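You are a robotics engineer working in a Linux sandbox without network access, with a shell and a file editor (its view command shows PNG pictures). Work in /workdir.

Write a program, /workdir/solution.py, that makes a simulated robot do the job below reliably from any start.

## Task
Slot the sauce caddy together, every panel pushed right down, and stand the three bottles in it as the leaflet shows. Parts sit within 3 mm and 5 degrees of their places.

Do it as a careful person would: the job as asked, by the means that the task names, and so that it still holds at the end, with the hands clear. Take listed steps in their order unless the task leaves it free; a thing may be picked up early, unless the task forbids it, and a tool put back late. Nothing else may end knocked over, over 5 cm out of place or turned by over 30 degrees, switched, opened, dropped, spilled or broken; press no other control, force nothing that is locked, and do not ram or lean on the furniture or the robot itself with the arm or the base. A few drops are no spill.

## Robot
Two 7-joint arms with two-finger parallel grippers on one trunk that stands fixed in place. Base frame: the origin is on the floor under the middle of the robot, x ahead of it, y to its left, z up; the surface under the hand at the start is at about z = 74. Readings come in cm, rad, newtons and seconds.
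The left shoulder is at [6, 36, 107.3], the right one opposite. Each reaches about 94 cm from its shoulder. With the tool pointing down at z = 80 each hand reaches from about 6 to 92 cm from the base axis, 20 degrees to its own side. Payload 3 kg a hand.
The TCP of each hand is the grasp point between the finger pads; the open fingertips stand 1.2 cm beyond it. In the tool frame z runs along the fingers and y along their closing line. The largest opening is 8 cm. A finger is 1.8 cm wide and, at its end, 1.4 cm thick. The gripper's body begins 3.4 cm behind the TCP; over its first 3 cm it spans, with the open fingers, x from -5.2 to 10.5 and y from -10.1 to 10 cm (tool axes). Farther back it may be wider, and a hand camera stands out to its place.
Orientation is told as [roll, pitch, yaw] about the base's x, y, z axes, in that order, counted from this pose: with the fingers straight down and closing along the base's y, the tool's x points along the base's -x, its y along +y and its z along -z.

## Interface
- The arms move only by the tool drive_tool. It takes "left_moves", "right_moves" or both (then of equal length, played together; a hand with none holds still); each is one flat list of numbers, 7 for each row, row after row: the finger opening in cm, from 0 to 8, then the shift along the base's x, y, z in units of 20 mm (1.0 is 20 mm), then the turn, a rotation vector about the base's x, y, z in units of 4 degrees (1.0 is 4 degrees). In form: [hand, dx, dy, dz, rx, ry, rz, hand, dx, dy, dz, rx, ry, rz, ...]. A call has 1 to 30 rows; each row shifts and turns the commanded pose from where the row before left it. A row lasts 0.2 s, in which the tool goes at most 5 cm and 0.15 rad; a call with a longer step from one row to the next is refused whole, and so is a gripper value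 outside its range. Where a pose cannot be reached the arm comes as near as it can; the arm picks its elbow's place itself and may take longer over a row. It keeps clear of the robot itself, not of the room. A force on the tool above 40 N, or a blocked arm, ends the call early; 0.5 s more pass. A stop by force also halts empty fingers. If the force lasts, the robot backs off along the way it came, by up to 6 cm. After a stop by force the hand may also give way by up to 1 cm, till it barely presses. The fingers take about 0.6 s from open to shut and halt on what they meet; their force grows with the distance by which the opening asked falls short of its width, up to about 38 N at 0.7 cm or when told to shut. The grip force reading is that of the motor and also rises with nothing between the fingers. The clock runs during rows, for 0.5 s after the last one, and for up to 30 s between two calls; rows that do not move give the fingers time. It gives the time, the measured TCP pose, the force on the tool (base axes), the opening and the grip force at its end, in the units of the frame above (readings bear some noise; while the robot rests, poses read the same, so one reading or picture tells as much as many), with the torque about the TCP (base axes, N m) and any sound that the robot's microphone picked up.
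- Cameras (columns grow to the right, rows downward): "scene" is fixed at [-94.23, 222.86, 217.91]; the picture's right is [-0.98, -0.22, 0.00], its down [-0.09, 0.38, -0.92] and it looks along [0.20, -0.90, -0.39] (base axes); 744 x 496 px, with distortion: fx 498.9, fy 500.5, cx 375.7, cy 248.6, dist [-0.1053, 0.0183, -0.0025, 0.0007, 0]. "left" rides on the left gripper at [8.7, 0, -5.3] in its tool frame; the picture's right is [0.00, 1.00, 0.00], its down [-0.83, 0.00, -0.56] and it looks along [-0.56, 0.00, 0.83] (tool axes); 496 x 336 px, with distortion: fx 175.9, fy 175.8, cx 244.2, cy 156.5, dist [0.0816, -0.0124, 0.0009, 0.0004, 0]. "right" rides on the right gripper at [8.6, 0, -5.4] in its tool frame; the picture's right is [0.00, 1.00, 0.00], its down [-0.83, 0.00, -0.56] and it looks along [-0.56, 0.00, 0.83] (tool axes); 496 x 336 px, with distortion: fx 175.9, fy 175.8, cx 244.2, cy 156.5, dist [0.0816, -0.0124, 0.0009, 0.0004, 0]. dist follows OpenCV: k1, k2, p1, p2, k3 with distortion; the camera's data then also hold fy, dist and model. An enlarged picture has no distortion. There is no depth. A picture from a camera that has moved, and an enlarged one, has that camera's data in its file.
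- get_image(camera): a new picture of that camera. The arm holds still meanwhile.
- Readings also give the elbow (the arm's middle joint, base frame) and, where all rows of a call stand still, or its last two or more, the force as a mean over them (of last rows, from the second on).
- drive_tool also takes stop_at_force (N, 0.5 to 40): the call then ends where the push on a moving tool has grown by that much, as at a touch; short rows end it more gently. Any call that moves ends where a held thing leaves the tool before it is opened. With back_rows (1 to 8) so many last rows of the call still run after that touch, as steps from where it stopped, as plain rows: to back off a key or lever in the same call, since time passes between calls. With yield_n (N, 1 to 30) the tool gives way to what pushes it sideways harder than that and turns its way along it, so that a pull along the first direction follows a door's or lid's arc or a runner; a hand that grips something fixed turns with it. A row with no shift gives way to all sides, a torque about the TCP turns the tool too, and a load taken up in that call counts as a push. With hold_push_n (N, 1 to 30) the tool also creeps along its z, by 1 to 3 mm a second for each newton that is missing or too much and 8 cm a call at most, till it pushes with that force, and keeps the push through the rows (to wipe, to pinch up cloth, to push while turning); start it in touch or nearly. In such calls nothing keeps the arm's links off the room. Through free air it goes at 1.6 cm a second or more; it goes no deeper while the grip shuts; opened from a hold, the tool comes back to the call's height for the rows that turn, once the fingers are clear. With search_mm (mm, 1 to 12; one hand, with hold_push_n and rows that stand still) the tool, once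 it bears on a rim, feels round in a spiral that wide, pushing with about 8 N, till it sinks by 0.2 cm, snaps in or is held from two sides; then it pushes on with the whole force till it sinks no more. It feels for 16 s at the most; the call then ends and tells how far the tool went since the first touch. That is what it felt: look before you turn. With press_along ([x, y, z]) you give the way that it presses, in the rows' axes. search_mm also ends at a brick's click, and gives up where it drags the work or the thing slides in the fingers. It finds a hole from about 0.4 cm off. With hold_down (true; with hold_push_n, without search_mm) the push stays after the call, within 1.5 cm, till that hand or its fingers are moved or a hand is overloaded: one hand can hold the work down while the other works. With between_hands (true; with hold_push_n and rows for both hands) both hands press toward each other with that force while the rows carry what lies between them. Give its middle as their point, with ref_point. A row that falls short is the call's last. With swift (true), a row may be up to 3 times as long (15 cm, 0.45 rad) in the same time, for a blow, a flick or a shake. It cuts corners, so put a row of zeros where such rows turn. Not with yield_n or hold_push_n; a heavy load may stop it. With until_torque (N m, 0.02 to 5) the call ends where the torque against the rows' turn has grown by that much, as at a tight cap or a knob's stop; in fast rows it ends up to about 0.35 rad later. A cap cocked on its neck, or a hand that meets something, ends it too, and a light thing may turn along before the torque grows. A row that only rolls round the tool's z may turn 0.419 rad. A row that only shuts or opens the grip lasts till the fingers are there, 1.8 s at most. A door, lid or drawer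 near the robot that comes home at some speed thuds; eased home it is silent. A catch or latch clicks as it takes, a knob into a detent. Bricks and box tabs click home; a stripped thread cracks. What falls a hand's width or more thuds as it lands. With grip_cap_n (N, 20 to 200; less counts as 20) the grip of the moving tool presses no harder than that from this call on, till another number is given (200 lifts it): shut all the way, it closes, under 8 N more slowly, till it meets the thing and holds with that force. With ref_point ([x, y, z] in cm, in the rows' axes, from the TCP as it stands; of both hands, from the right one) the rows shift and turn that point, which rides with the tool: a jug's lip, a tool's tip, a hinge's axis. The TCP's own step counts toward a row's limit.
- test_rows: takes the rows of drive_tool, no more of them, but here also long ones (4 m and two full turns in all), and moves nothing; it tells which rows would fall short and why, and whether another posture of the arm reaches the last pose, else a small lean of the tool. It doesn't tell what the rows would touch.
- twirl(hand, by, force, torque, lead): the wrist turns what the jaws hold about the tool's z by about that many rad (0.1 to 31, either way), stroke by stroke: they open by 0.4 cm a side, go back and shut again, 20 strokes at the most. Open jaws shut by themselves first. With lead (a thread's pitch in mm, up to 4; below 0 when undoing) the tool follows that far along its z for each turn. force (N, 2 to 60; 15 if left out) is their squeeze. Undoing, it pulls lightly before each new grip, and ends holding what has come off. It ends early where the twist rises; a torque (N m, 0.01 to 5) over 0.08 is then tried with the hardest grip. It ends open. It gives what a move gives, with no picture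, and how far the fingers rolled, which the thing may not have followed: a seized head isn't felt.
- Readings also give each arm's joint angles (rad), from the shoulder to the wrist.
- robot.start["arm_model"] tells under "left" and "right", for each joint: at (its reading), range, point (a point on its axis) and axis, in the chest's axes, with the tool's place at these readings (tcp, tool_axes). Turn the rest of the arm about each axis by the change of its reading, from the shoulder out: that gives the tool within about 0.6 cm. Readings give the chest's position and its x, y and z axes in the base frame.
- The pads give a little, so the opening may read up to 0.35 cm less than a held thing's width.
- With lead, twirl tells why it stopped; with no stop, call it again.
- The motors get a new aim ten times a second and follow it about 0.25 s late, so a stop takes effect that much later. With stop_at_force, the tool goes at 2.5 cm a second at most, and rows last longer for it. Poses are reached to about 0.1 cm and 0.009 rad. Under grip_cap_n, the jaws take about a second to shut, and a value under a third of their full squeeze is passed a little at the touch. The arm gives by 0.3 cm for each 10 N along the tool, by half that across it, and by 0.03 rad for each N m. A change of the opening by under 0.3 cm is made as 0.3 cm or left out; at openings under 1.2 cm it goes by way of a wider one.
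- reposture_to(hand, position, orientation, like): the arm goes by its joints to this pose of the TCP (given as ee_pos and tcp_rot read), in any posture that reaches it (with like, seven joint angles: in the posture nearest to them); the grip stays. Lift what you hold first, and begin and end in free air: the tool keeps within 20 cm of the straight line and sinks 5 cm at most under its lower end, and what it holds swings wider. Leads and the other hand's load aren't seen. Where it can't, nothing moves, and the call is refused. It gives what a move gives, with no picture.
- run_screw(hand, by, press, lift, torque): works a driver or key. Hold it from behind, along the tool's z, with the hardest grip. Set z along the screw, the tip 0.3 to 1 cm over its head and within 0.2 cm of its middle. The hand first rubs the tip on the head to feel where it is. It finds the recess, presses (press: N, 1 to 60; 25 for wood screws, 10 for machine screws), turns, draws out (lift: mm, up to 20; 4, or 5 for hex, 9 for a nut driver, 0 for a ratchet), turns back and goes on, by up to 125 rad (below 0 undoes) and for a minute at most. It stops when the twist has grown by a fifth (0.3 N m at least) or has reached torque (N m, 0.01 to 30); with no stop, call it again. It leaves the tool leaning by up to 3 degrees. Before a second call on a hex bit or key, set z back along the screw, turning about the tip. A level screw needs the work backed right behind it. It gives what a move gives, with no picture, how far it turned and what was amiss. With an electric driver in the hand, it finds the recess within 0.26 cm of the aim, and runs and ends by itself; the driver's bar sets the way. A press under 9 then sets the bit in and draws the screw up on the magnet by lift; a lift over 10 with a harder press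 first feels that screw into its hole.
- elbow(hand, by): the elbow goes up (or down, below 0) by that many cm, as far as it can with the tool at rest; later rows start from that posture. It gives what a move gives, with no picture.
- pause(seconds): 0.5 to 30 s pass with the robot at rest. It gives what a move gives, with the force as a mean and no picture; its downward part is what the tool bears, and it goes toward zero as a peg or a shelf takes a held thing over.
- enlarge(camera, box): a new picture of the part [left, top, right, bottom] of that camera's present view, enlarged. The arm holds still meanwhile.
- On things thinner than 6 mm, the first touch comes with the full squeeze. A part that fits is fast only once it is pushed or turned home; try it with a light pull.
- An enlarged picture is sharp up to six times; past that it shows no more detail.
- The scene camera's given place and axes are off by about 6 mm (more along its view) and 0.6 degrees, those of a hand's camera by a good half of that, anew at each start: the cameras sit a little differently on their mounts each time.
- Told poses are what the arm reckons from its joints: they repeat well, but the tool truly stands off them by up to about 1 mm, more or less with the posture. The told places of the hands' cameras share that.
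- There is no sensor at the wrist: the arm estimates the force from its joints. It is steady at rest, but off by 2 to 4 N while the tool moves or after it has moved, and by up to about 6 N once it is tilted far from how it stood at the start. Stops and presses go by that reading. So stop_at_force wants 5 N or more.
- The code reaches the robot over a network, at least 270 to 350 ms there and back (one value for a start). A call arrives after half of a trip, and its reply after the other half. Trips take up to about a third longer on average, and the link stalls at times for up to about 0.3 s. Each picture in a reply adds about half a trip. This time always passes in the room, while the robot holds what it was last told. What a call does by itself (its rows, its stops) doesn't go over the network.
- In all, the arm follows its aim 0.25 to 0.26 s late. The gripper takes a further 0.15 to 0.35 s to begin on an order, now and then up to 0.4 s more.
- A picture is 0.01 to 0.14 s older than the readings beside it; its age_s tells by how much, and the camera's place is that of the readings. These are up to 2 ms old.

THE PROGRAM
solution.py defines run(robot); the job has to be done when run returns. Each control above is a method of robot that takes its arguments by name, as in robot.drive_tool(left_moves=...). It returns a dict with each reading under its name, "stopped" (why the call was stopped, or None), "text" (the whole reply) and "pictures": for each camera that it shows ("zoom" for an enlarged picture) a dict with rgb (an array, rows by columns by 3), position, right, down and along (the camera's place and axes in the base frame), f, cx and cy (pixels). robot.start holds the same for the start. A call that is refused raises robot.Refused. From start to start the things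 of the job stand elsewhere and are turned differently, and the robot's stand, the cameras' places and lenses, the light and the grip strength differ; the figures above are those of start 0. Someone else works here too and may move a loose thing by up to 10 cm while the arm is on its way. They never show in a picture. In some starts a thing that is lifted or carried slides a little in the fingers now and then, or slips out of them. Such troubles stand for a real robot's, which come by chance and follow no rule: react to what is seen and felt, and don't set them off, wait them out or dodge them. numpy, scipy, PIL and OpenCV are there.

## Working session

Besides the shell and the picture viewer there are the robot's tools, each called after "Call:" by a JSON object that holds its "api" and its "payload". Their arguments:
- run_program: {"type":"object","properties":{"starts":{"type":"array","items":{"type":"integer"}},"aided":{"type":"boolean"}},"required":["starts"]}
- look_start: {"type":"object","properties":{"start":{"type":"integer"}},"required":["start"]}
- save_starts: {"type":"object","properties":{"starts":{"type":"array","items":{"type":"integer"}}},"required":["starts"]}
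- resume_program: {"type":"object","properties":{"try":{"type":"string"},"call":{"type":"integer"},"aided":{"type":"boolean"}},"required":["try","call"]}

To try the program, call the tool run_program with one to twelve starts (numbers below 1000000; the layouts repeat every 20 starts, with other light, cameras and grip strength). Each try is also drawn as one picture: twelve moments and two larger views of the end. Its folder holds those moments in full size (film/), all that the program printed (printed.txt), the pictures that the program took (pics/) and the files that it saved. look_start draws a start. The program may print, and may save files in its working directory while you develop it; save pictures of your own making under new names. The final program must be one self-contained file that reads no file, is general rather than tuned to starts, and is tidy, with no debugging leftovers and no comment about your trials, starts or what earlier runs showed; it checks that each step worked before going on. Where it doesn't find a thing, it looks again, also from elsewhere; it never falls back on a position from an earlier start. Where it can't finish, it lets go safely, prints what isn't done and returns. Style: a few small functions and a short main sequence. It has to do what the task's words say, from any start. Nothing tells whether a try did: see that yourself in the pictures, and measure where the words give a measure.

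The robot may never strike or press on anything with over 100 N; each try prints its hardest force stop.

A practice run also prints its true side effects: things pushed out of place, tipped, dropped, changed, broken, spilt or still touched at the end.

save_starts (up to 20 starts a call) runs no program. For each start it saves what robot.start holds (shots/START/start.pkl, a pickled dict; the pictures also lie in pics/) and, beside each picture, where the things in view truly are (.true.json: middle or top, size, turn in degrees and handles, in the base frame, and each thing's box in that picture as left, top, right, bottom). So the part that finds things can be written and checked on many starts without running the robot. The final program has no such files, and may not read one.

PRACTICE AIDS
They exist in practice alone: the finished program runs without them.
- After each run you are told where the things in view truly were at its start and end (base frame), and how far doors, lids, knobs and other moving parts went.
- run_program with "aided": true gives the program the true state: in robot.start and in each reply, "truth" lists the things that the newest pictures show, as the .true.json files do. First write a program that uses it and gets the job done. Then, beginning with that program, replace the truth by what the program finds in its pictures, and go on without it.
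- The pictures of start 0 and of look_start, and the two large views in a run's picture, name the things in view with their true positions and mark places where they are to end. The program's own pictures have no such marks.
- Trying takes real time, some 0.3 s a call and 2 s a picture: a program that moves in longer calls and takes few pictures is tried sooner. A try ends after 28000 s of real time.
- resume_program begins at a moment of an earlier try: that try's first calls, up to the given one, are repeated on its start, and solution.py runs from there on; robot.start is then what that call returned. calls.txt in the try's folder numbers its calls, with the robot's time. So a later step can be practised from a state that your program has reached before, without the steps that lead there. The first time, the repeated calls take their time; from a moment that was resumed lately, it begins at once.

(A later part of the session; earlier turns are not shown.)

```bash
cd /workdir; cat src/d_bench.py src/e_plan.py
```

```text
# ---------------------------------------------------------------- what stands where

MATCH, SURE_MATCH = 0.5, 0.62

# How each shape stands: its height over the table, the heights of its telling sections, and the turns to try.
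STANDS = {FLOOR: (0.7, [1.39], range(-180, 0, 3)),
          CROSS: (2.0, [7.2], range(-90, 90, 3)),
          RAIL: (0.9, [6.45], range(0, 180, 2)),
          HANDLE: (0.9, [6.45, 14.05], range(0, 180, 2)),
          BOTTLE: (0.7, [4, 7, 10, 12], [0])}

# Places to look from: ahead of a point, outward of it, height over the table, yaw and pitch.
OVER_MIDDLE = [[(0, 14, 32, 0, 5), (4, 0, 32, 0, 5)], [(-5, -8, 30, 0, 0), (12, 4, 34, 0, 10)]]
OVER_SIDE = [[(-12, 22, 30, 0, 0), (-10, 36, 30, 0, 0), (2, 32, 32, 0, 5)],
             [(6, 45, 32, 0, 10), (6, 18, 32, 0, 10), (-14, 30, 28, 0, 10)]]
ROUND_FLOOR = [(-10, -2, 22, 15, -18), (1, 0, 24, -45, 15), (0, 4, 22, -90, 0), (-4, -8, 22, 0, 0), (-4, 10, 22, 0, 0)]
ROUND_SPOT = [(-10, -12, 22, 15, -10), (-12, 0, 22, 0, -10), (-10, 12, 22, -15, -10),
              (4, 12, 24, -45, 15), (4, 0, 26, 0, 20), (4, -12, 24, 30, 15)]

# Where to look for a lost part, counted from where it was last, and how well it has to match there.
HUNT = [(0, 0, SURE_MATCH), (0, 18, SURE_MATCH), (0, -18, SURE_MATCH), (-14, 0, SURE_MATCH), (14, 0, SURE_MATCH),
        (0, 0, MATCH), (0, 38, MATCH), (0, -38, MATCH)]


class Part:
    """A part of the kit: what it looks like, where it is and where on the floor it belongs."""

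    def __init__(self, name, shape, tint, side, seat):
        self.name, self.shape, self.tint, self.side, self.seat = name, shape, tint, side, seat
        self.points = shape.filling(0.6)
        self.symmetries = [pose(yaw=turn) for turn in range(0, 360, 15 if shape is BOTTLE else 180)]
        self.width = 3.9 if shape is BOTTLE else 0.6
        self.short = 1.2 if shape is RAIL else 0  # the fingers must let go this far above the seat
        self.pose = self.stood = self.lost_at = None
        self.placed = self.done = False
        self.setbacks, self.delays, self.drags = 0, 0, []

    def lose(self, T):
        """Note that the part is no longer at this pose."""
        self.pose, self.placed, self.lost_at = None, False, apply(T, [self.shape.middle])[0, :2]


def kit():
    """The parts in the leaflet's order, with their seats in the floor's frame."""
    z = FLOOR_THICKNESS / 2
    return [*[Part("divider panel", CROSS, (0, 0.02), "left", pose(x, 0, z, 90)) for x in (3.4, -3.4)],
            *[Part("end panel", CROSS, (0.29, 0.04), "left", pose(x, 0, z, 90)) for x in (10.2, -10.2)],
            Part("handle panel", HANDLE, (0, 0.03), "right", pose(0, 0, z)),
            *[Part("side rail", RAIL, (-0.19, 0.28), "right", pose(0, y, z)) for y in (6.2, -6.2)],
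            Part("ketchup bottle", BOTTLE, (0.67, 0.21), "left", pose(-6.8, -3.1, z)),
            Part("mustard bottle", BOTTLE, (0.07, -0.3), "left", pose(0, -3.1, z)),
            Part("mayonnaise bottle", BOTTLE, (-0.09, 0.18), "left", pose(6.8, -3.1, z))]


def upright(T):
    return T[2, 2] > 0.99999


def match(views, part, T, solids):
    """Fit a resting part near T; returns how well edges and tint bear it out, and its pose."""
    middle = apply(T, [part.shape.middle])[0]
    if upright(T):
        spread, frame = (1, 1, 0.6 * (part.shape is BOTTLE), 3, 0, 0), pose(*middle)
    else:
        spread, frame = (0.6, 0.6, 0.8, 4, 4, 8), T @ pose(*part.shape.middle)
    T, share = fit(views, part.shape, T, spread, solids, frame)
    seen = tints(views, part.shape, T, solids)
    return share * min(1, likeness(seen, part.tint).mean() / 0.4) if len(seen) else 0, T


class Bench:
    """All that is known of the table and the things on it."""

    def __init__(self, robot):
        self.arms = {side: Arm(robot, side) for side in ("left", "right")}
        self.parts, self.floor, self.table = kit(), None, 74.0
        self.leaflet, self.racks, self.tried, self.caddy_lost = [], [], [], False

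    @property
    def safe(self):
        """The height from which on nothing stands in the way."""
        return self.table + 17.5

    def near_edge(self):
        """The least x at which the table is known to be there."""
        return min(apply(T, shape.filling(5))[:, 0].min() for shape, T in self.racks + [(FLOOR, self.floor)])

    def other(self, arm):
        return self.arms["left" if arm.side == "right" else "right"]

    def holder(self, part):
        return next((arm for arm in self.arms.values() if arm.part is part), None)

    def looker(self, point):
        """The arm to look at a point with: the nearer one, unless the other holds something."""
        return min(self.arms.values(), key=lambda arm: (arm.part is None, norm(point - arm.shoulder[:2])))

    def loose(self):
        return [p for p in self.parts if p.pose is not None and not p.placed]

    def missing(self):
        return [p for p in self.parts if p.pose is None and not p.placed and not self.holder(p)]

    def caddy(self):
        return Group([(FLOOR, np.eye(4))] + [(p.shape, p.seat) for p in self.parts if p.placed])

    def solids(self, but=None):
        """The caddy and all loose parts but one."""
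        return [(self.caddy(), self.floor)] + [(p.shape, p.pose) for p in self.loose() if p is not but]

    def obstacles(self, but=None):
        """Points on all things but one."""
        return Group(self.solids(but) + self.leaflet + self.racks).filling(0.6)

    def park(self, arm):
        """Take an arm to its own side, and unwind it there if need be."""
        parked = pose(44, 50 * arm.outward, self.table + 34)
        if apart(arm.aim, parked)[0] > 1:
            arm.travel(parked, self.safe)
        if arm.wound_up():
            arm.unwind()

    def use(self, arm):
        """Get the other arm out of this one's way, and this one ready to move."""
        self.park(self.other(arm))
        if arm.wound_up() and not arm.part:
            self.park(arm)
        return arm

    def look_from(self, arm, places, around):
        """Pictures from places around a point, each moved in till the arm gets there with room to spare."""
        views = []
        for ahead, outward, height, yaw, pitch in places:
            hand = pose(around[0] + ahead, around[1] + outward * arm.outward, self.table + height, yaw * arm.outward, pitch)
            hand = arm.above(hand, self.safe)
            for share in np.arange(0, 1, 0.04):
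                T = pose(*share * ((48, 20 * arm.outward) - hand[:2, 3])) @ hand
                room = clearance(self.leaflet, apply(T, np.r_[HAND_CORNERS, FINGERTIPS]))
                easy = room > 4 and abs(T[1, 3]) < 52 and arm.FOLDED < arm.stretch(T) < arm.STRETCHED - 4.5
                if easy and self.use(arm).reaches(T):
                    arm.travel(T, self.safe)
                    break
            views.append(arm.look())
        return views

    def find_caddy(self, arm):
        """Search the table for the floor with all that is on it so far."""
        (height, levels, turns), caddy = STANDS[FLOOR], self.caddy()
        levels = np.add(levels + [FLOOR_THICKNESS + PANEL_HEIGHT - 0.4] * (len(caddy.solids) > 1), self.table)
        for places in OVER_MIDDLE:
            views = self.look_from(arm, places, (47, 0))
            found = candidates(views, caddy, pose(z=self.table + height), levels, (0, 0), turns, (32, -30), (85, 30))
            if self.floor is not None:
                found.append(self.floor)
            T, share = max((fit(views, caddy, T, (0.8, 0.8, 0.6, 3, 0, 0)) for T in found), key=lambda f: f[1])
            dbg("find_caddy", T, share)  #dbg
            if share > MATCH:
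                if any(p.placed for p in self.parts) and T[:3, 0] @ self.floor[:3, 0] < 0:
                    T = T @ pose(yaw=180)
                self.floor, self.caddy_lost = T, False
                return
        raise Trouble("the caddy's floor is not to be seen")

    def sight_caddy(self, views, solids=()):
        """Measure the caddy near where it stood, and tell whether it is there."""
        T, share = fit(views, self.caddy(), self.floor, (0.8, 0.8, 0.05, 3, 0, 0), [*self.solids()[1:], *solids])
        dbg("  floor", T, share)  #dbg
        if share > MATCH:
            self.floor = T
        return share > MATCH

    def calibrate(self, arm):
        """Look at the floor from all sides to learn how the arm's camera sits and shows colours."""
        for _ in range(3):
            self.find_caddy(arm)
            views = self.look_from(arm, ROUND_FLOOR, self.floor[:2, 3])
            self.floor = calibrate(arm, views, self.floor)
            shares = [fit([view], FLOOR, self.floor, [0.01] * 6)[1] for view in views]
            dbg("calibrated", arm.camera_error, self.floor, np.array(shares))  #dbg
            if min(shares) > MATCH:
                arm.wood = arm.wood + np.median(tints(views, FLOOR, self.floor), axis=0)
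                self.table = self.floor[2, 3] - FLOOR_THICKNESS / 2
                return views
            arm.camera_error = np.eye(4)
        raise Trouble(f"the {arm.side} camera's views of the floor do not agree")

    def find_leaflet(self, views):
        """Note where the leaflet stands behind the floor, for the hands to keep off it."""
        x, y = self.floor[:2, 3]
        found = candidates(views, LEAFLET, pose(z=self.table + 0.2, roll=-29), np.add([0.3, 4, 8], self.table),
                           (-0.13, 0.19), range(-120, -60, 2), (x + 5, y - 25), (x + 40, y + 25))
        T, share = max((fit(views, LEAFLET, T, (1.5, 1, 0.1, 2, 0, 1)) for T in found), key=lambda f: f[1])
        dbg("leaflet", T, share)  #dbg
        if share > MATCH:
            self.leaflet = [(LEAFLET, T)]

    def standing(self, views, part, middle, reach):
        """The likeliest poses of a part that stands upright within reach of the middle."""
        height, levels, turns = STANDS[part.shape]
        return candidates(views, part.shape, pose(z=self.table + height), np.add(levels, self.table), part.tint,
                          turns, np.subtract(middle, reach), np.add(middle, reach))

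    def identify(self, views, part, guesses, least):
        """Take the guess that the views bear out best, if it is in a place that no other part takes up."""
        seat, solids = self.floor @ part.seat, self.solids()
        found = sorted((match(views, part, T, solids) for T in guesses), key=lambda f: -f[0])
        others, core = [(shape, raised(T, -0.7)) for shape, T in solids], 0.7 * part.points + 0.3 * part.shape.middle
        for share, T in found:
            offset = min(np.abs(apply(T @ S, part.points) - apply(seat, part.points)).max() for S in part.symmetries)
            seated = offset < 0.6 + part.short
            if share > least and (seated or np.mean(distance(others, apply(T, core)) < 0.5) < 0.2):
                dbg("search", part.name, T, share, seated, np.array([f[0] for f in found[:5]]), true(part, T))  #dbg
                part.pose, part.placed = T, seated and part.shape is not BOTTLE
                return
        dbg("search", part.name, "NOT FOUND", np.array([f[0] for f in found[:5]]))  #dbg

    def survey(self, arm):
        """Find the parts that stand ready on this arm's side of the floor, and their racks."""
        wanted, (x, y) = [p for p in self.parts if p.side == arm.side], self.floor[:2, 3]
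        for part in wanted:
            part.lost_at = np.array([x, y + 28 * arm.outward])
        for places in OVER_SIDE:
            if any(part.pose is None for part in wanted):
                views = self.look_from(arm, places, (x, y))
                for part in wanted:
                    if part.pose is None:
                        guesses = self.standing(views, part, (x, y + 25 * arm.outward), (30, 40))
                        self.identify(views, part, guesses, MATCH)
        for part in wanted:
            if part.pose is not None and upright(part.pose):
                part.stood = part.pose
                if part.shape in RACKS:  # a board's longer side points away from the robot
                    rack, T = RACKS[part.shape], raised(part.pose, self.table + BOARD_THICKNESS - part.pose[2, 3])
                    self.racks.append((rack, max((T @ S for S in part.symmetries), key=lambda T: apply(T, rack.filling(5))[:, 0].mean())))

    def review(self, views, but=None):
        """Measure anew the loose parts that the views show well, and note those that have gone."""
        for part in self.loose():
            points = apply(part.pose, part.points[::7])
            near = [v for v in views if norm(points - v.camera[:3, 3], axis=1).max() < 42]
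            shown = [v for v in near if v.sees(points, self.solids(part)).mean() > 0.5]
            if shown and part is not but:
                share, T = match(shown, part, part.pose, self.solids(part))
                dbg("  review", part.name, len(shown), share, apart(T, part.pose)[0])  #dbg
                if share < MATCH - 0.15:
                    part.lose(part.pose)
                elif len(shown) > 1:
                    part.pose = T

    def hunt(self, part):
        """Look for a lost part from all sides where it was last, then farther and farther off."""
        for *shift, least in HUNT:
            middle = part.lost_at + shift
            views = self.look_from(self.looker(middle), ROUND_SPOT, middle)
            self.sight_caddy(views)
            self.review(views)
            fallen = toppled if part.shape is BOTTLE else tumbled
            guesses = fallen(views, part, self.solids() + self.leaflet, np.r_[middle, self.table])
            guesses += self.standing(views, part, middle, 22) + [raised(self.floor @ part.seat, by) for by in (0, 1)]
            self.identify(views, part, guesses, least)
            if part.pose is not None:
                return
        raise Trouble(f"the {part.name} is not to be seen")


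# ---------------------------------------------------------------- choosing a grip

Grip = namedtuple("Grip", "pose width dislike")  # pose: that of the hand in the part's frame

# Where a panel that lies on its side can be pinched by two edges: x, z, the turn of the closing
# line from the panel's z, and the width there.
PINCHES = {CROSS: [(0, 2.8, 0, 5.6), (3.1, 2.25, 0, 6.7), (5.5, 2.8, 0, 5.6), (6.8, 2.8, 0, 5.6), (3.1, -1.15, 90, 2.4)],
           RAIL: [(x, 2.8, 0, 5.6) for x in (0, 1.5, 5.5, 8)],
           HANDLE: [(8.9, 2.8, 0, 5.6), (0, 12.25, 0, 1.95), (2, 12.25, 0, 1.95)]}
# Where it can be taken by its faces: x, z and the turn of the hand from straight above the panel.
FACES = {CROSS: [(6.6, 1.4, 90), (5.5, 1.0, 135), (0, 1.0, 130), (6.9, 4.6, 60)],
         RAIL: [(10.9, 4.2, 90), (10.9, 4.2, 45), (6.8, 1.0, 130), (0, 4.6, 0), (5, 4.6, 0), (0, 1.0, 130)],
         HANDLE: [(10.9, 4.2, 90), (6.8, 1.0, 130), (5.2, 9.5, 70), (0, 1.0, 130)]}


def seat_grips(part):
    """The grips with which a part can go to its place."""
    offsets, height, leans = {BOTTLE: ([0], CAP_GRIP, [0, -15, -30]),
                              CROSS: ([0, -2, 2, -3.1, 3.1, -4.4, 4.4], 4.3, [0, -12, 12, -30, 30]),
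                              HANDLE: ([-2.6], 12.2, [0, -15, -30]),
                              RAIL: ([-8.3], 4.7, [-15, -30])}[part.shape]
    return [Grip(pose(x, 0, height, pitch=lean), part.width, abs(x) / 6) for x in offsets for lean in leans]


def fallen_grips(part):
    """The grips by which a part that lies or leans can be taken up."""
    if part.shape is BOTTLE:
        return ([Grip(pose(z=CAP_GRIP - 0.15, pitch=lean), part.width, 0) for lean in (-45, -55, -35, 60)]
                + [Grip(pose(z=11.3, pitch=lean) @ pose(z=0.5), part.width, 3) for lean in (-75, -90, -110, 90)]
                + [Grip(pose(z=z, pitch=lean) @ pose(z=0.5), 4.8, 2) for z in (2, 5) for lean in (-90, 90)])
    grips = [Grip(pose(x, 0, z, 0, turn) @ pose(yaw=flip), part.width, x / 4)
             for x, z, turn in FACES[part.shape] for flip in (0, 180)]
    for (x, z, turn, width), side, flip, lean, bite in itertools.product(
            PINCHES[part.shape], (1, -1), (0, 180), (0, -20, 20, -40, 40), (0.55, 1.1)):
        height = 1.2 * np.cos(np.radians(lean)) + abs(np.sin(np.radians(lean))) - bite
        hand = pose(side * x, 0, z, 0, turn, 90) @ pose(0, 0, height, flip, lean)
        grips.append(Grip(hand, width, x / 3 - bite + 1.1))
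    return grips


def opening(grip):
    return min(8, grip.width + (2 if grip.width < 1 else 1.3))


def crowding(bench, hand, opened, points):
    """How close the hand comes to the points and the table on its way in, as a cost."""
    lowest = apply(hand, HAND_CORNERS)[:, 2].min()
    tips = apply(backed(hand, 0.2), FINGERTIPS * (1, opened / 10 + 0.1, 1))
    if lowest < bench.table + 0.4 or tips[:, 2].min() < bench.table:
        return np.inf
    offsets = np.abs(points[:, :2] - hand[:2, 3]).max(1)
    by_fingers = points[(offsets < opened / 2 + 6) & (points[:, 2] > tips[:, 2].min() - 1.5)]
    slack = clearance([solid for by in (0.2, 2, 4) for solid in fingers(backed(hand, by), opened)], by_fingers)
    if slack < 0.02:
        return np.inf
    by_body = points[(offsets < 24) & (points[:, 2] > lowest - 2)]
    room = min(clearance([solid for by in (0, 3, 6) for solid in body(backed(hand, by))], by_body), lowest - bench.table)
    return np.inf if room < 0.4 else 4 * max(0, 2 - room) ** 2 + 8 * max(0, 0.5 - slack) ** 2


def strain(bench, arm, hand, opened, points):
    """How awkward a pose of the hand is: twisted, stretched, leaning or close to things."""
    x, y, _, yaw, pitch, roll = arm.values(hand)
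    twist = yaw - np.degrees(np.arctan2(y - arm.shoulder[1], x - arm.shoulder[0])) + 25 * arm.outward
    stretch = max(arm.stretch(hand), arm.stretch(arm.above(hand, bench.safe + 1)))
    if hand[2, 2] < 0.42 or abs(twist) > 160 or not arm.FOLDED < stretch < arm.STRETCHED or arm.bend(hand) < -12:
        return np.inf
    awkward = (twist / 100) ** 2 + (pitch / 25) ** 2 + (roll / 20) ** 2 + (max(0, stretch - 60) / 8) ** 2
    near_limits = max(0, stretch - 68.5) ** 2 + (max(0, 10 - arm.bend(hand)) / 8) ** 2
    return awkward + near_limits + crowding(bench, hand, opened, points)


def ways_round(part):
    return [pose(yaw=turn) for turn in range(0, 360, 90 if part.shape is BOTTLE else 180)]


def seats(bench, part):
    """The poses, one for each way round, in which a part may sit in its place."""
    return [bench.floor @ part.seat @ S for S in ways_round(part)]


def best_target(bench, arm, part, hold, targets, points):
    """The target that suits an arm best which holds the part at the pose hold, and its cost."""
    return cheapest((strain(bench, arm, raised(T @ hold, part.short), part.width + 1.2, points), T) for T in targets)


def takes(bench, arm, part):
    """The grips that an arm may take a part over with, disliked by how they suit its seat."""
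    points, grips = bench.obstacles(part), []
    for grip in seat_grips(part):
        cost = min(30, best_target(bench, arm, part, grip.pose, seats(bench, part), points)[0])
        grips += [Grip(S @ grip.pose, grip.width, grip.dislike + cost) for S in ways_round(part)]
    return grips


def meetings(bench, giver, hold, grips):
    """For each grip of the other hand, the cost of a hand-over and the part's pose for it.

    The two hands meet over the table's middle, each leaning to its own side by the same angle.
    """
    hand = Group(body(hold) + fingers(hold, 5.6)).filling(1.0)
    for grip in grips:
        a, b = hold[:3, 2], grip.pose[:3, 2]
        if norm(a - b) > 0.95:
            up, side = unit(a + b), unit(a - b) * giver.outward
            T = pose(48, 0, bench.safe + 10)
            T[:3, :3] = np.cross(side, up), side, up
            T = T @ pose(*-(hold[:3, 3] + grip.pose[:3, 3]) / 2)
            cost = grip.dislike + strain(bench, giver, T @ hold, 0, hand[:0])
            if cost < np.inf:
                yield cost + strain(bench, bench.other(giver), T @ grip.pose, opening(grip), apply(T, hand)), T, grip


def plan(bench, part, grips, onward, points):
    """Choose an arm and one of the grips; onward tells the cost and the part's pose of what follows."""
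    picks, options = [], []
    for arm, grip in itertools.product(bench.arms.values(), grips):
        for S in part.symmetries:
            hand = part.pose @ S @ grip.pose
            tried = sum(norm((hand - T)[:3, 3]) < 1.2 and apart(hand, T)[1] < 10 for T in bench.tried)
            dislike = grip.dislike + (arm.side != part.side) + 6 * max(0, tried - upright(part.pose))
            cost = dislike + strain(bench, arm, hand, opening(grip), points)
            if cost < np.inf:
                picks.append((cost, arm, grip, S))
    sequels = {}
    for cost, arm, grip, S in sorted(picks, key=lambda pick: pick[0]):
        if (arm, id(grip)) not in sequels and len(sequels) < 60:
            sequels[arm, id(grip)] = onward(arm, grip.pose)
        more, target = sequels.get((arm, id(grip)), (np.inf, None))[:2]
        if more < np.inf:
            options.append((cost + more, arm, grip, part.pose @ S, target))
    for cost, arm, grip, source, target in sorted(options, key=lambda option: option[0])[:15]:
        if bench.use(arm).reaches(*[T for end in (source, target) for T in (arm.above(end @ grip.pose, bench.safe), end @ grip.pose)]):
            part.pose = source
            dbg("plan", part.name, arm.side, cost, "grip", grip.pose, "pick", source @ grip.pose, "place", target @ grip.pose, len(picks), len(options))  #dbg
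            return arm, grip, target
    return None


def plan_move(bench, part, grips, targets):
    """A way for one hand to take the part to one of the targets, or None."""
    points = bench.obstacles(part)
    return plan(bench, part, grips, lambda arm, hold: best_target(bench, arm, part, hold, targets, points), points)


def plan_hand_over(bench, part):
    """A way for one hand to take a part up and pass it to the other, or None."""
    grips = {arm: takes(bench, bench.other(arm), part) for arm in bench.arms.values()}

    def onward(arm, hold):
        return cheapest(meetings(bench, arm, hold, grips[arm]))

    return (plan(bench, part, seat_grips(part), onward, bench.obstacles(part))
            or plan(bench, part, fallen_grips(part), onward, bench.obstacles()))


def slope(part):
    """The level vector along which a fallen panel rises, as long as its rise for each cm."""
    normal = part.pose[:3, 1] * np.sign(part.pose[2, 1])
    return -normal * (1, 1, 0) / max(normal[2], 0.3) * (part.shape is not BOTTLE)


def drag_shifts(bench, part):
    """The shifts that are open to a fallen part, each with a cost for how it can be gripped after."""
    points, fixed = bench.obstacles(part), bench.solids(part) + bench.racks + bench.leaflet
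    tall, own = cKDTree(points[points[:, 2] > bench.table + 2]), apply(part.pose, part.points)
    flat, edge = part.pose, bench.near_edge()
    if norm(slope(part)) > 0.3:
        flat = pose(*part.pose[:2, 3], bench.table + 1, six(flat)[3], 0, 90 * np.sign(flat[2, 1]))
    hands = [(flat @ S @ grip.pose, opening(grip)) for grip in fallen_grips(part) for S in ways_round(part)]
    hands = [(T, opened) for T, opened in hands if T[2, 2] > 0.8][::4]
    for turn in six(flat)[3] + np.arange(0, 360, 22.5):
        way = pose(yaw=turn)[:3, 0]
        climb = max(0.15, way @ slope(part))
        clear = [clearance(fixed, own + by * way + (0, 0, min(3, by * climb))) > -0.2 for by in range(1, 17)]
        for length in (3, 6, 10, 16):
            moved = apply(pose(*length * way) @ flat, part.points)
            if all(clear[:length]) and clearance(fixed, moved + (0, 0, 0.7)) > -0.2 and moved[:, 0].mean() > edge + 3:
                ease = min([30] + [strain(bench, arm, pose(*length * way) @ T, opened, points)
                                   for T, opened in hands for arm in bench.arms.values()])
                repeats = sum(abs(way @ earlier) > 0.9 for earlier in part.drags)
                room = np.minimum(tall.query(moved)[0], 8).mean()
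                yield ease + length / 4 + 8 * repeats - 2 * room, length * way


def drag_spots(part, shift):
    """Where a fingertip may take hold of a fallen part to shift it so, each with a cost."""
    if part.shape is BOTTLE:  # behind its crest, as it rolls
        across = unit(np.cross(part.pose[:3, 2], (0, 0, 1)))
        spots = apply(part.pose, [(0, 0, z) for z in (2.5, 5.5, 8.5)]) + (0, 0, 2.4) - across * (across @ unit(shift))
        return zip((3, 0, 3), spots)
    spots = apply(part.pose, list(itertools.product((-5, -1.6, 1.6, 5), [0], (0.7, 2.8, 4.9)))) + (0, 0, 0.3)
    offsets = spots - spots.mean(0)
    return zip(norm(np.cross(offsets, unit(shift)), axis=1) - offsets @ (0.1 * unit(shift) + 3 * slope(part)), spots)


def plan_drag(bench, part):
    """An arm, where to put its shut fingers on a fallen part, and how to shift that; or None."""
    points, with_part, options = bench.obstacles(part), bench.obstacles(), []
    for cost, shift in sorted(drag_shifts(bench, part), key=lambda option: option[0])[:8]:
        dbg("    shift", cost, shift)  #dbg
        for (dislike, spot), arm, turn in itertools.product(drag_spots(part, shift), bench.arms.values(), range(0, 360, 30)):
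            hand = pose(*spot, turn) @ pose(z=1.2)
            more = strain(bench, arm, raised(hand, 1.5), 0, with_part)
            if more < np.inf:
                move = shift - (0, 0, (spot[2] - bench.table - 1.3) * (norm(slope(part)) > 0.3))
                more += max(strain(bench, arm, pose(*share * move) @ raised(hand, 0.7), 0, points) for share in (0.5, 1))
                options.append((cost + dislike + more / 2, (arm, hand, move)))
    return cheapest(option for option in options if option[0] < np.inf)[1]
```

```bash
cd /workdir; cat src/f_work.py
```

```text
# ---------------------------------------------------------------- the steps

def take(bench, arm, part, grip, solids):
    """Check from above that the part is still there, go in and grip it."""
    arm.opening, views = opening(grip), []
    arm.travel(arm.above(backed(part.pose @ grip.pose, 10), bench.safe), bench.safe)
    for height in (4.2, 0):
        views.append(arm.look())
        share, T = match(views, part, part.pose, solids)
        dbg("  pick view", T, share, "true", true(part, T))  #dbg
        if share < MATCH:
            part.lose(part.pose)
            raise Trouble(f"the {part.name} is no longer where it was")
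        part.pose = T
        if height:
            look_about(bench, views, part)
            arm.go(backed(T @ grip.pose, 8), backed(T @ grip.pose, height))
    hand = part.pose @ grip.pose
    if arm.drive(backed(hand, 3), backed(hand, 1), step=1, stop_at_force=8):
        arm.feel(hand, 6, 0.2)
    arm.grip(0)
    bench.tried.append(hand)
    if abs(arm.width - grip.width) > 0.35:
        arm.release()
        part.lose(part.pose)
        raise Trouble(f"the fingers did not close on the {part.name}")
    held = inv(arm.measured) @ part.pose
    arm.part, arm.held, arm.span, part.pose = part, pose(y=-(held @ grip.pose)[1, 3]) @ held, grip.width, None


def look_about(bench, views, part):
    """Make sure that the things around a part stand where they stood."""
    known = len(bench.loose())
    bench.review(views, but=part)
    if len(bench.loose()) < known:
        raise Trouble(f"something near the {part.name} has been moved")


def pick(bench, arm, part, grip):
    """Grip a resting part, lift it a little and see that it comes along."""
    take(bench, arm, part, grip, bench.solids(part))
    gripped = arm.aim @ arm.held
    arm.go(raised(arm.aim, 3), step=1.5)
    measure_hold(arm, arm.look())
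    if gripped[2, 2] > 0.999 and (arm.aim @ arm.held - gripped)[2, 3] < 1.7:
        arm.lower(arm.aim[2, 3] - 3, 6)
        part.lose(gripped)
        arm.release()
        raise Trouble(f"the {part.name} slid down in the fingers")


def measure_hold(arm, view):
    """Find how the held part lies in the fingers: as it was gripped, or else slid down or swung."""
    part, frame = arm.part, righted(view.hand)
    if not arm.holds():
        raise Trouble(f"the {part.name} slipped out of the fingers")

    def attempt(slide, swing, play, doubt):
        T = frame @ pose(z=-slide, pitch=swing) @ inv(frame) @ view.hand @ arm.held
        T, share = fit([view], part.shape, T, (play, 0.1, 0.8, 0.5, 10 * play, 0.05), frame=frame, swell=0.05)
        return share - doubt, T

    doubt = 0 if part.shape is CROSS else 0.3 if part.shape is BOTTLE and (view.hand @ arm.held)[2, 2] > 0.999 else 0.1
    found = [attempt(0, 0, 0, 0), attempt(0, 0, 0.8, doubt)]
    if max(share for share, _ in found) < 0.72:
        found += [attempt(slide, 0, 0.3, doubt + 0.06) for slide in (1.2, 2.2)]
        found += [attempt(slide, swing, 0.8, doubt + 0.08) for slide in (0, 1.2) for swing in (-12, 12, -26, 26, -45, 45)]
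    share, T = max(found, key=lambda f: f[0])
    arm.held = inv(view.hand) @ T
    dbg("  held", arm.held, share, "true", true(part, T), [f[0] for f in found].index(share))  #dbg


def hand_over(bench, giver):
    """Pass the held part to the other hand, which takes it by its top; tell whether there was a way."""
    part, taker = giver.part, bench.other(giver)
    bench.use(giver).go(giver.above(giver.aim, bench.safe))
    measure_hold(giver, giver.look())
    hold = inv(giver.held)
    options = sorted(meetings(bench, giver, hold, takes(bench, taker, part)), key=lambda option: option[0])
    for cost, T, grip in options[:12]:
        if cost < np.inf and giver.reaches(T @ hold):
            giver.travel(T @ hold, bench.safe)
            if taker.reaches(backed(T @ grip.pose, 10), T @ grip.pose):
                dbg("meeting", cost, T @ hold, T @ grip.pose, grip.pose)  #dbg
                measure_hold(giver, giver.look())
                part.pose = giver.measured @ giver.held
                take(bench, taker, part, grip, body(giver.measured) + fingers(giver.measured, giver.width))
                giver.release()
                giver.go(giver.aim @ pose(z=6))
                measure_hold(taker, taker.look())
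                return True
    return False


def carry(bench, arm, goal):
    """Take the held part to the goal, only as high over the things on the way as it has to go."""
    points, way = bench.obstacles(), []
    for T in arm.way((arm.aim, goal), 1.6, 4):
        near, low = points[norm(points[:, :2] - T[:2, 3], axis=1) < 25], arm.above(T, bench.table + 2.5)
        T = arm.above(T, bench.safe)
        while T[2, 3] - 1 > low[2, 3] and clearance(
                body(raised(T, -1)) + [(arm.part.shape, raised(T, -1) @ arm.held)], near) > 1.5:
            T = raised(T, -1)
        way.append(T)
    heights = np.array([T[2, 3] for T in way] + [goal[2, 3]])
    way = [raised(T, heights[max(0, i - 2):i + 3].max() - T[2, 3]) for i, T in enumerate(way)]
    dbg("  carry", np.array([T[2, 3] for T in way[::3]]).round())  #dbg
    arm.go(*way[:-1:2], way[-1])


def inspect(bench, arm):
    """Measure, in one picture, how the part lies in the fingers and where the caddy stands."""
    view = arm.look()
    measure_hold(arm, view)
    measure_caddy(bench, view, arm.part.shape, view.hand @ arm.held)


def measure_caddy(bench, view, shape, T):
    """Measure the caddy in a view that also shows a shape at a pose."""
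    bench.caddy_lost = not bench.sight_caddy([view], [(shape, T)])
    if bench.caddy_lost:
        raise Trouble("the caddy is no longer where it was")


def sweep(arm, reach):
    """Press the part on lightly and move it from side to side, for it to drop into its slots."""
    pressed = raised(arm.aim, -0.3)
    arm.drive(*[pressed @ pose(y=side * reach) for side in (0, 1, -1, 0)], step=0.07)


def insert(bench, arm, seat):
    """Carry the held part to its seat (in the floor's frame) and push it in."""
    part = arm.part
    entry = TAB if part.shape is CROSS else PANEL_HEIGHT
    carry(bench, arm, raised(bench.floor @ seat @ inv(arm.held), entry + 3))
    inspect(bench, arm)
    for _ in range(5):
        arm.go(raised(bench.floor @ seat @ inv(arm.held), entry + 1.5))
        inspect(bench, arm)
        hand = bench.floor @ seat @ inv(arm.held)
        arm.go(raised(hand, entry + 0.5))
        dbg("  aim", hand, "off", inv(bench.floor @ seat) @ arm.measured @ arm.held)  #dbg
        height = hand[2, 3] + (part.short or -0.5)
        left = arm.lower(height, 7)
        for reach in (0.2, 0.4):
            if left > 0.9 and arm.holds():
                sweep(arm, reach)
                left = arm.lower(height, 9)
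        dbg("  left", left)  #dbg
        if not arm.holds():
            raise Trouble(f"the {part.name} slipped out of the fingers")
        if left < 0.9:
            return
    raise Trouble(f"the {part.name} does not go in")


def make_room(bench, arm):
    """Draw the caddy nearer, by the panel just set in it, if a seat is out of reach or close to the leaflet."""
    points = Group(bench.leaflet).filling(0.6) if bench.leaflet else np.zeros((0, 3))

    def cost(pull):
        return pull / 2 + max(min(best_target(bench, bench.arms[part.side], part, grip.pose,
                                              [pose(-pull) @ T for T in seats(bench, part)], points)[0]
                                  for grip in seat_grips(part)) for part in bench.parts if not part.placed)

    if cost(0) > 5:
        drawn = pose(-min((0, 1.5, 3, 4.5), key=cost))
        dbg("  make room", drawn)  #dbg
        arm.go(drawn @ raised(arm.aim, 0.1), step=0.4)
        bench.floor = drawn @ bench.floor


def press(bench, arm, part):
    """Push a seated panel right down with shut fingers, and feel that it stands no higher than it should."""
    xs, top = {CROSS: ([3.1, -3.1], PANEL_HEIGHT), HANDLE: ([0], 13.2), RAIL: ([10.2, -10.2], PANEL_HEIGHT)}[part.shape]
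    points, proud = bench.obstacles(), []
    bench.use(arm).grip(0)
    for x in xs:
        hands = [bench.floor @ part.seat @ pose(x, 0, top + 1.2, yaw) for yaw in (0, 90, 180, 270)]
        cost, hand = cheapest((strain(bench, arm, raised(T, 0.3), 0, points) + apart(T, arm.aim)[1] / 60, T) for T in hands)
        if cost < np.inf:
            near = part.shape is CROSS and apart(hand, arm.aim)[0] < 9 and apart(hand, arm.aim)[1] < 15
            arm.travel(raised(hand, 0.8 + part.short), hand[2, 3] if near else bench.safe)
            for force in (14, 28):
                height = arm.lower(hand[2, 3] - 1.0, force) - 1.0
                if height < 0.25:
                    break
            proud.append(height)
            arm.go(raised(hand, 2))
    dbg("  proud", np.array(proud))  #dbg
    if not proud or np.abs(proud).max() > 0.4:
        raise Trouble(f"the {part.name} is not felt to be right down")


def check_bottle(bench, arm, part):
    """Look whether the bottle stands in the middle of its compartment; if not, it counts as loose again."""
    part.lose(bench.floor @ part.seat)
    view = arm.look()
    measure_caddy(bench, view, BOTTLE, bench.floor @ part.seat)
    T, share = fit([view], BOTTLE, bench.floor @ part.seat, (0.8, 0.8, 0.05, 0, 0, 0), bench.solids())
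    off = norm((T - bench.floor @ part.seat)[:2, 3])
    dbg("  bottle", inv(bench.floor) @ T, share, off, true(part, T))  #dbg
    if share < MATCH:
        raise Trouble(f"the {part.name} is not seen to stand in its place")
    part.pose, part.placed = T, off < 0.2
    if not part.placed:
        raise Trouble(f"the {part.name} stands {off * 10:.0f} mm off its place")


def set_down(bench, arm, target):
    """Put the held part down at a pose outside the caddy."""
    part = arm.part
    bench.use(arm).travel(arm.above(target @ inv(arm.held), bench.safe), bench.safe)
    measure_hold(arm, arm.look())
    arm.go(raised(target @ inv(arm.held), 3))
    arm.lower(arm.aim[2, 3] - 4, 6)
    part.pose = target
    arm.release()


def stand_up(bench, part):
    """Stand a lying bottle up where it stood before, or else where it lies, if a hand can."""
    x, y, z = apply(part.pose, [(0, 0, 6)])[0]
    spot = pose(x, y, z - 2.4) if part.stood is None else part.stood
    way = plan_move(bench, part, fallen_grips(part), [spot @ S for S in part.symmetries])
    if way:
        pick(bench, way[0], part, way[1])
        set_down(bench, way[0], way[2])


def put_aside(bench, arm):
    """Lay the held part down on the clearest spot of the table that the hand gets to."""
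    part, things = arm.part, cKDTree(bench.obstacles()[:, :2])
    own = apply(arm.aim @ arm.held, part.points)[:, :2]
    spots = itertools.product(bench.near_edge() + np.arange(6, 32, 2), arm.outward * np.arange(-10, 50, 2))
    for shift in sorted((spot - own.mean(0) for spot in spots), key=lambda by: -things.query(own + by)[0].min())[:40]:
        down = arm.above(pose(*shift, -50) @ arm.aim, bench.table)
        if bench.use(arm).reaches(arm.above(down, bench.safe), down):
            dbg("put aside", down)  #dbg
            arm.travel(raised(down, 4), bench.safe)
            break
    arm.lower(arm.above(raised(arm.aim, -50), bench.table - 0.5)[2, 3], 6)
    part.lose(arm.measured @ arm.held)
    arm.release()


def drag(bench, part):
    """Put shut fingers on a fallen part and draw it to where there is more room for a grip."""
    way = plan_drag(bench, part)
    if not way:
        raise Trouble(f"no grip on the {part.name} leaves the hand room")
    arm, hand, move = way
    dbg("drag", arm.side, hand, move)  #dbg
    shift, count = move * (1, 1, 0), round(norm(move[:2]) / 1.5)
    part.drags.append(unit(shift))
    arm.opening = 0
    bench.use(arm).travel(raised(hand, 3), bench.safe)
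    arm.lower(hand[2, 3] - 1, 6)
    for _ in range(count):
        on_top = arm.measured[2, 3] > hand[2, 3] + move[2] - 0.9
        push = dict(hold_push_n=8, press_along=[0, 0, -1]) if on_top else dict(stop_at_force=15)
        if not arm.drive(pose(*shift / count) @ arm.aim, step=0.4, **push):
            break
        arm.aim = raised(arm.aim, arm.measured[2, 3] - arm.aim[2, 3])
    arm.go(raised(arm.aim, 3), step=1)
    part.lose(pose(*shift) @ part.pose)
    bench.hunt(part)


def fetch(bench, part):
    """Take a part up, if possible so that the same hand can set it in its place."""
    for _ in range(4):
        way = plan_move(bench, part, seat_grips(part), seats(bench, part))
        if not way and part.shape is BOTTLE and not upright(part.pose):
            stand_up(bench, part)
            way = plan_move(bench, part, seat_grips(part), seats(bench, part))
        way = way or plan_hand_over(bench, part)
        if way:
            return pick(bench, way[0], part, way[1])
        part.delays += 1
        if upright(part.pose) or next_part(bench) is not part:
            break
        drag(bench, part)
    raise Trouble(f"no grip on the {part.name} leaves the hand room")


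def ready(bench, part):
    """Get the part into a hand that can set it in its place; returns the arm and the seat."""
    if not bench.holder(part):
        fetch(bench, part)
    for _ in range(5):
        arm = bench.use(bench.holder(part))
        hold = inv(arm.held)
        cost, target = best_target(bench, arm, part, hold, seats(bench, part), bench.obstacles())
        dbg("  seat", cost)  #dbg
        suits = cost < np.inf and arm.span == part.width
        if suits and arm.reaches(arm.above(target @ hold, bench.safe), target @ hold):
            return arm, inv(bench.floor) @ target
        if suits and arm.wound_up():
            bench.park(arm)
        elif not hand_over(bench, arm):
            break
    put_aside(bench, bench.holder(part))
    raise Trouble(f"neither hand gets the {part.name} to its place as it is held")


def place(bench, part):
    """Put a part in its place and check that it sits there."""
    arm = bench.arms[part.side]
    if not part.placed:
        arm, seat = ready(bench, part)
        insert(bench, arm, seat)
        part.placed = True
        if part.shape is CROSS:
            make_room(bench, arm)
        arm.release()
    if part.shape is BOTTLE:
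        check_bottle(bench, arm, part)
    else:
        press(bench, arm, part)
    part.done = True


def recover(bench):
    """After a setback, find out what the hands still hold, and lift them clear."""
    for arm in bench.arms.values():
        if arm.part:
            arm.grip(0)
            arm.part.pose = None
            if not arm.holds():
                arm.part.lose(arm.measured @ arm.held)
                arm.release()
        if not arm.part:
            arm.go(arm.above(arm.aim, bench.safe), step=1.5)


def take_stock(bench):
    """Find again what has gone from its place."""
    if bench.caddy_lost:
        bench.find_caddy(bench.looker(bench.floor[:2, 3]))
    if not any(arm.part for arm in bench.arms.values()):
        for part in bench.missing():
            bench.hunt(part)


def next_part(bench):
    """The part whose turn it is; a bottle that is hard to get at waits for the others."""
    left = [p for p in bench.parts if not p.done]
    return min([p for p in left if p is left[0] or p.shape is left[0].shape is BOTTLE],
               key=lambda p: (not bench.holder(p), p.delays), default=None)


def assemble(bench):
    """Place all parts in turn, and make up for setbacks."""
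    troubled = False
    while part := next_part(bench):
        dbg("=====", part.name)  #dbg
        try:
            if troubled:
                recover(bench)
            take_stock(bench)
            place(bench, part)
            troubled = False
        except Trouble as trouble:
            print(f"Setback: {trouble}.")
            dbg("TROUBLE", trouble)  #dbg
            troubled, part.setbacks = True, part.setbacks + 1
            if part.setbacks > 7:
                raise Trouble(f"eight tries at the {part.name} failed") from trouble


def clear_hands(bench):
    """Put down what the hands still hold, and move both away from the work."""
    recover(bench)
    for arm in bench.arms.values():
        if arm.part:
            put_aside(bench, arm)
    for arm in bench.arms.values():
        bench.park(arm)


def run(robot):
    bench = Bench(robot)
    try:
        for side in ("right", "left"):
            views = bench.calibrate(bench.arms[side])
            if not bench.leaflet:
                bench.find_leaflet(views)
            bench.survey(bench.arms[side])
        assemble(bench)
    except (Trouble, robot.Refused) as trouble:
        print(f"Stopped: {trouble}. Not done:", ", ".join(p.name for p in bench.parts if not p.done))
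    try:
        clear_hands(bench)
    except (Trouble, robot.Refused) as trouble:
        print(f"The hands are not parked: {trouble}.")
```

```bash
cd /workdir; cat dev/hook.py; cat dev/x_drop.py; cat dev/digest.py; cat dev/enderr.py; ls dev; ls runs | tail -30
```

```text
# ======================= development harness (not part of the final program)
import pickle as _pk, time as _tm, traceback as _tb
np.set_printoptions(precision=2, suppress=True, linewidth=220)
_LOG = None; _PICS = []; _TRUE = {}; _CLK = [0]; _N = [0]
def dbg(*a):
    global _LOG
    if _LOG is None: _LOG = open("log.txt", "w")
    print("%d|%.0f" % (_N[0], _CLK[0]), *[six(x) if isinstance(x, np.ndarray) and x.shape == (4, 4) else round(float(x), 2) if isinstance(x, (float, np.floating)) else x for x in a], file=_LOG, flush=True)
def _things(r):
    t = r.get("truth")
    return [] if not t else t["things"] if isinstance(t, dict) else t
def true(part, T):
    """offset of the true centre from the estimate, and the true tilt"""
    if not _PICS: return None
    c = apply(T, [(0, 0, {CROSS: 2.25, RAIL: 2.8, HANDLE: 6.6, BOTTLE: 7.25}[part.shape])])[0]
    L = [t for t in _PICS[-1]["truth"] if t["name"] == part.name]
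    if not L: return None
    t = min(L, key=lambda t: norm(c - t["centre"]))
    return "%s t%s" % (np.array(t["centre"]) - c, t["tilt"])
class _Rec:
    def __init__(s, robot):
        s._r = robot; s.start = robot.start; s.Refused = robot.Refused; s.st = {}
        s._note(robot.start)
    def _note(s, r):
        s.st.update({k: v for k, v in r.items() if k not in ("pictures", "text", "arm_model", "truth")})
        _CLK[0] = s.st.get("clock", 0)
    def __getattr__(s, name):
        f = getattr(s._r, name)
        def call(**kw):
            r = _slip(s, name, f, kw) if _DROP else None
            r = r or f(**kw); _N[0] += 1
            if name == "test_rows":
                if "every row is in reach" not in r: dbg("  test_rows:", r["text"][:230].replace("\n", " "))
                return r
            s._note(r)
            if name == "get_image":
                p = dict(r["pictures"][kw["camera"]]); p.update(hand=kw["camera"], st=dict(s.st), truth=_things(r), tag="c%d" % _N[0], state=state() if _B and all(a.mounts for a in _B[0].arms.values()) else None)
                _PICS.append(p); dbg("  pic", len(_PICS) - 1, kw["camera"])
            else:
                for h in ("left", "right"):
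                    if h + "_moves" in kw or kw.get("hand") == h:
                        extra = {k: v for k, v in kw.items() if not k.endswith("_moves")}
                        dbg("  ", name[:5], h[0], len(kw.get(h + "_moves", [])) // 7, extra or "", np.array(r[h + "_ee_pos"]), np.degrees(r[h + "_tcp_rot"])[::-1], "F", r[h + "_wrist_force"], "w", r[h + "_grip_width"], r[h + "_gripper_force"], ("STOP " + str(r["stopped"])[:90]) if r["stopped"] else "", [(k, v) for k, v in r.items() if "sound" in k or "heard" in k] or "")
            return r
        return call
_DROP = {}; _B = []
def _slip(rec, name, f, kw):
    """practice only: let the held thing go after it was carried a chosen distance"""
    if name != "drive_tool" or not _B: return
    for h, arm in _B[0].arms.items():
        if h + "_moves" in kw and arm.part and _B[0].parts.index(arm.part) == _DROP["part"] and "stop_at_force" not in kw:
            rows = np.array(kw[h + "_moves"]).reshape(-1, 7)
            if rows[0, 0] > 0: return
            gone = np.cumsum(norm(rows[:, 1:4], axis=1) * 2)
            if gone[-1] < _DROP["at"]: _DROP["at"] -= gone[-1]; return
            k = int(np.argmax(gone >= _DROP["at"])); rows = rows[:k + 2].copy(); rows[max(0, k - 1):, 0] = arm.part.width + 0.5
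            f(**{h + "_moves": rows.ravel().tolist()}); r = f(**{h + "_moves": [0.0] * 21})
            r["stopped"] = "induced slip"; _DROP.clear(); dbg("INDUCED", np.array(r[h + "_ee_pos"])); return r
_init = Bench.__init__
def _init2(s, robot): _init(s, robot); _B.append(s)
Bench.__init__ = _init2
def state():
    b = _B[0]
    return dict(floor=b.floor, table=b.table, leaflet=[T for _, T in b.leaflet], racks=[(list(RACKS.values()).index(r), T) for r, T in b.racks], parts=[dict(name=p.name, stood=p.stood, done=p.done, lost_at=p.lost_at, pose=p.pose, placed=p.placed, seat=p.seat) for p in b.parts],
                arms={h: dict(camera_error=a.camera_error, wood=a.wood, mount=a.mount, aim=a.aim, opening=a.opening, held=a.held, span=a.span, part=a.part and b.parts.index(a.part) + 1) for h, a in b.arms.items()})
def _seed(robot): return np.random.default_rng(int(robot.start["pictures"]["left"]["rgb"].astype(np.int64).sum()))
_run = run
_SETUP = []
def run(robot):
    t = _tm.time(); c = _tm.process_time()
    try:
        for f in _SETUP: f(robot)
        _run(_Rec(robot))
    except Exception:
        dbg(_tb.format_exc()); print(_tb.format_exc()[-600:])
    finally:
        _pk.dump(_PICS, open("log.pkl", "wb"))
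        dbg("real %.0f s cpu %.0f s" % (_tm.time() - t, _tm.process_time() - c))

_PLAN = {}
def _setup(robot):
    rng = _seed(robot)
    for i in [*rng.choice(4, _NUM[0], replace=False), *4 + rng.choice(3, _NUM[1], replace=False), *7 + rng.choice(3, _NUM[2], replace=False)]: _PLAN[int(i)] = rng.uniform(0.15, 1)
    dbg("drops", _PLAN)
_NUM = (1, 2, 2)
_SETUP.append(_setup)
_carry = carry
def carry(bench, arm, goal):
    i = bench.parts.index(arm.part)
    if i not in _PLAN: return _carry(bench, arm, goal)
    def go(*way):
        del arm.go
        P = np.array([T[:3, 3] for T in (arm.aim, *way)])
        _DROP.update(part=i, at=_PLAN.pop(i) * norm(np.diff(P, axis=0), axis=1).sum()); arm.go(*way)
    arm.go = go
    _carry(bench, arm, goal)
import sys,re,glob
# one line per part: only what went beyond the plain course
for pat in sys.argv[1:]:
  for f in sorted(glob.glob('/workdir/runs/'+pat+'*/log.txt')):
    print('#####',f.split('/')[-2]); line=''; name=None
    for l in open(f):
        l=re.sub(r'\s+',' ',l.strip()).replace('[ ','[').replace(' ]',']').replace('-0. ','0 ').replace('0. ','0 ')
        tag,_,r=l.partition(' '); c=tag.split('|')[0]
        if r.startswith('====='):
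            if r[6:9]!=name: line+=' | '+r[6:9]; name=r[6:9]
        elif r.startswith('drive'):
            if 'left the tool' in r: line+=' SLIP@'+c
            elif 'passed its limit' in r or 'blocked' in r: line+=' FORCE@'+c
        elif r.startswith('INDUCED'): line+=' DROP@'+c
        elif r.startswith('search'):
            if 'NOT FOUND' in r: line+=' nf'+r.split('[')[1][:4]
            elif name or 1:
                m=re.search(r'\[([^\]]*)\] (\S+) (\S+) \[[^\]]*\] ?(?:\[([^\]]*)\] t(\d+))?',r); p=[float(x) for x in m[1].split()]
                e=max(abs(float(x)) for x in m[4].split()) if m[4] else -1
                line+=' f:%s(%.0f,%.0f,%.0f t%s %s e%.1f%s)'%(r.split()[1][:3],p[0],p[1],p[2],m[5],m[2],e,' seated' if m[3]=='True' else '')
        elif r.startswith('plan'):
            m=re.search(r'(left|right) (\S+) grip',r)
            if float(m[2])>5: line+=' %s%.0f'%(m[1][0],float(m[2]))
        elif r.startswith('held'):
            m=re.search(r'\] (\S+) true (?:\[([^\]]*)\] t\d+|None) (\d+)',r)
            e=max(abs(float(x)) for x in m[2].split()) if m[2] else -1
            if e>.5 or int(m[3])>1: line+=' h@%s(%s e%.1f #%s)'%(c,m[1],e,m[3])
        elif r.startswith('left'):
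            if float(r[5:])>.9: line+=' L'+r[5:]
        elif r.startswith('bottle'):
            o=float(re.search(r'\] \S+ (\S+)',r)[1]); line+=' %.2f'%o
        elif r.startswith('proud'):
            if max([0]+[abs(float(x)) for x in re.findall(r'-?\d+\.?\d*',r)])>.28: line+=' '+r
        elif r.startswith('repos'): line+=' UNW'
        elif r.startswith('put aside'): line+=' ASIDE@'+c
        elif r.startswith('meeting'): line+=' MEET'
        elif r.startswith('drag'): line+=' DRAG@'+c
        elif r.startswith('make room'): line+=' room'
        elif r.startswith('TROUBLE'):
            if 'stopped on its way' not in r: line+=' !%s[%s]'%(c,re.sub(r'the |bottle |panel |side ','',r[8:])[:34])
        elif r.startswith('real'): line+=' '+r
        elif 'Error' in l or l.startswith('File'): line+=' '+l[:120]
    print(line)
import sys,glob,pickle,numpy as np
np.set_printoptions(precision=2,suppress=True,linewidth=200)
for pat in sys.argv[1:]:
  for f in sorted(glob.glob('/workdir/runs/'+pat+'*/log.pkl')):
    L=pickle.load(open(f,'rb')); out=[]
    for p in L[20:]:
        fl=[t for t in p['truth'] if t['name']=='caddy floor']
        if not fl: continue
        fl=fl[0]; a=np.radians(fl['yaw'] if 'yaw' in fl else fl['turn']); R=np.array([[np.cos(a),np.sin(a)],[-np.sin(a),np.cos(a)]]); row={}
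        for t in p['truth']:
            if 'bottle' in t['name'] and abs(t['centre'][2]-82.65)<.15:
                q=R@(np.array(t['centre'][:2])-fl['centre'][:2]); s=np.array([np.round(q[0]/6.8)*6.8,np.sign(q[1])*3.1])
                if abs(q[0])<9 and abs(q[1])<5: row[t['name'][:3]]=np.round((q-s)*-np.sign(q[1])*10,1).tolist()
        if row and (not out or any(k not in out[-1][1] or np.abs(np.subtract(row[k],out[-1][1][k])).max()>.6 for k in row)): out.append((p['tag'],row))
    print(f.split('/')[-2],' '.join('%s:%s'%(c,''.join('%s(%.1f,%.1f)'%(k[:2],*v) for k,v in r.items())) for c,r in out))
__pycache__
cal1.py
common.py
digest.py
enderr.py
full.py
geo.py
holds.py
holdset.py
hook.py
mkresume.py
mont.py
moved.py
off.py
seg.sh
src_v1
src_v2
src_v3
t1.py
t2.py
t3.py
t4.py
t5.py
t6.py
t7.py
t_topple.py
x_data.py
x_drop.py
x_resume.py
xlib.py
021_start12
021_start13
021_start14
021_start15
021_start17
021_start19
021_start2
021_start6
021_start8
022_start40
022_start41
022_start42
022_start43
022_start44
022_start45
022_start46
022_start47
022_start48
022_start49
023_start40
023_start41
023_start42
023_start43
023_start44
023_start45
023_start47
023_start49
024_start42
025_start40
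026_start49
```

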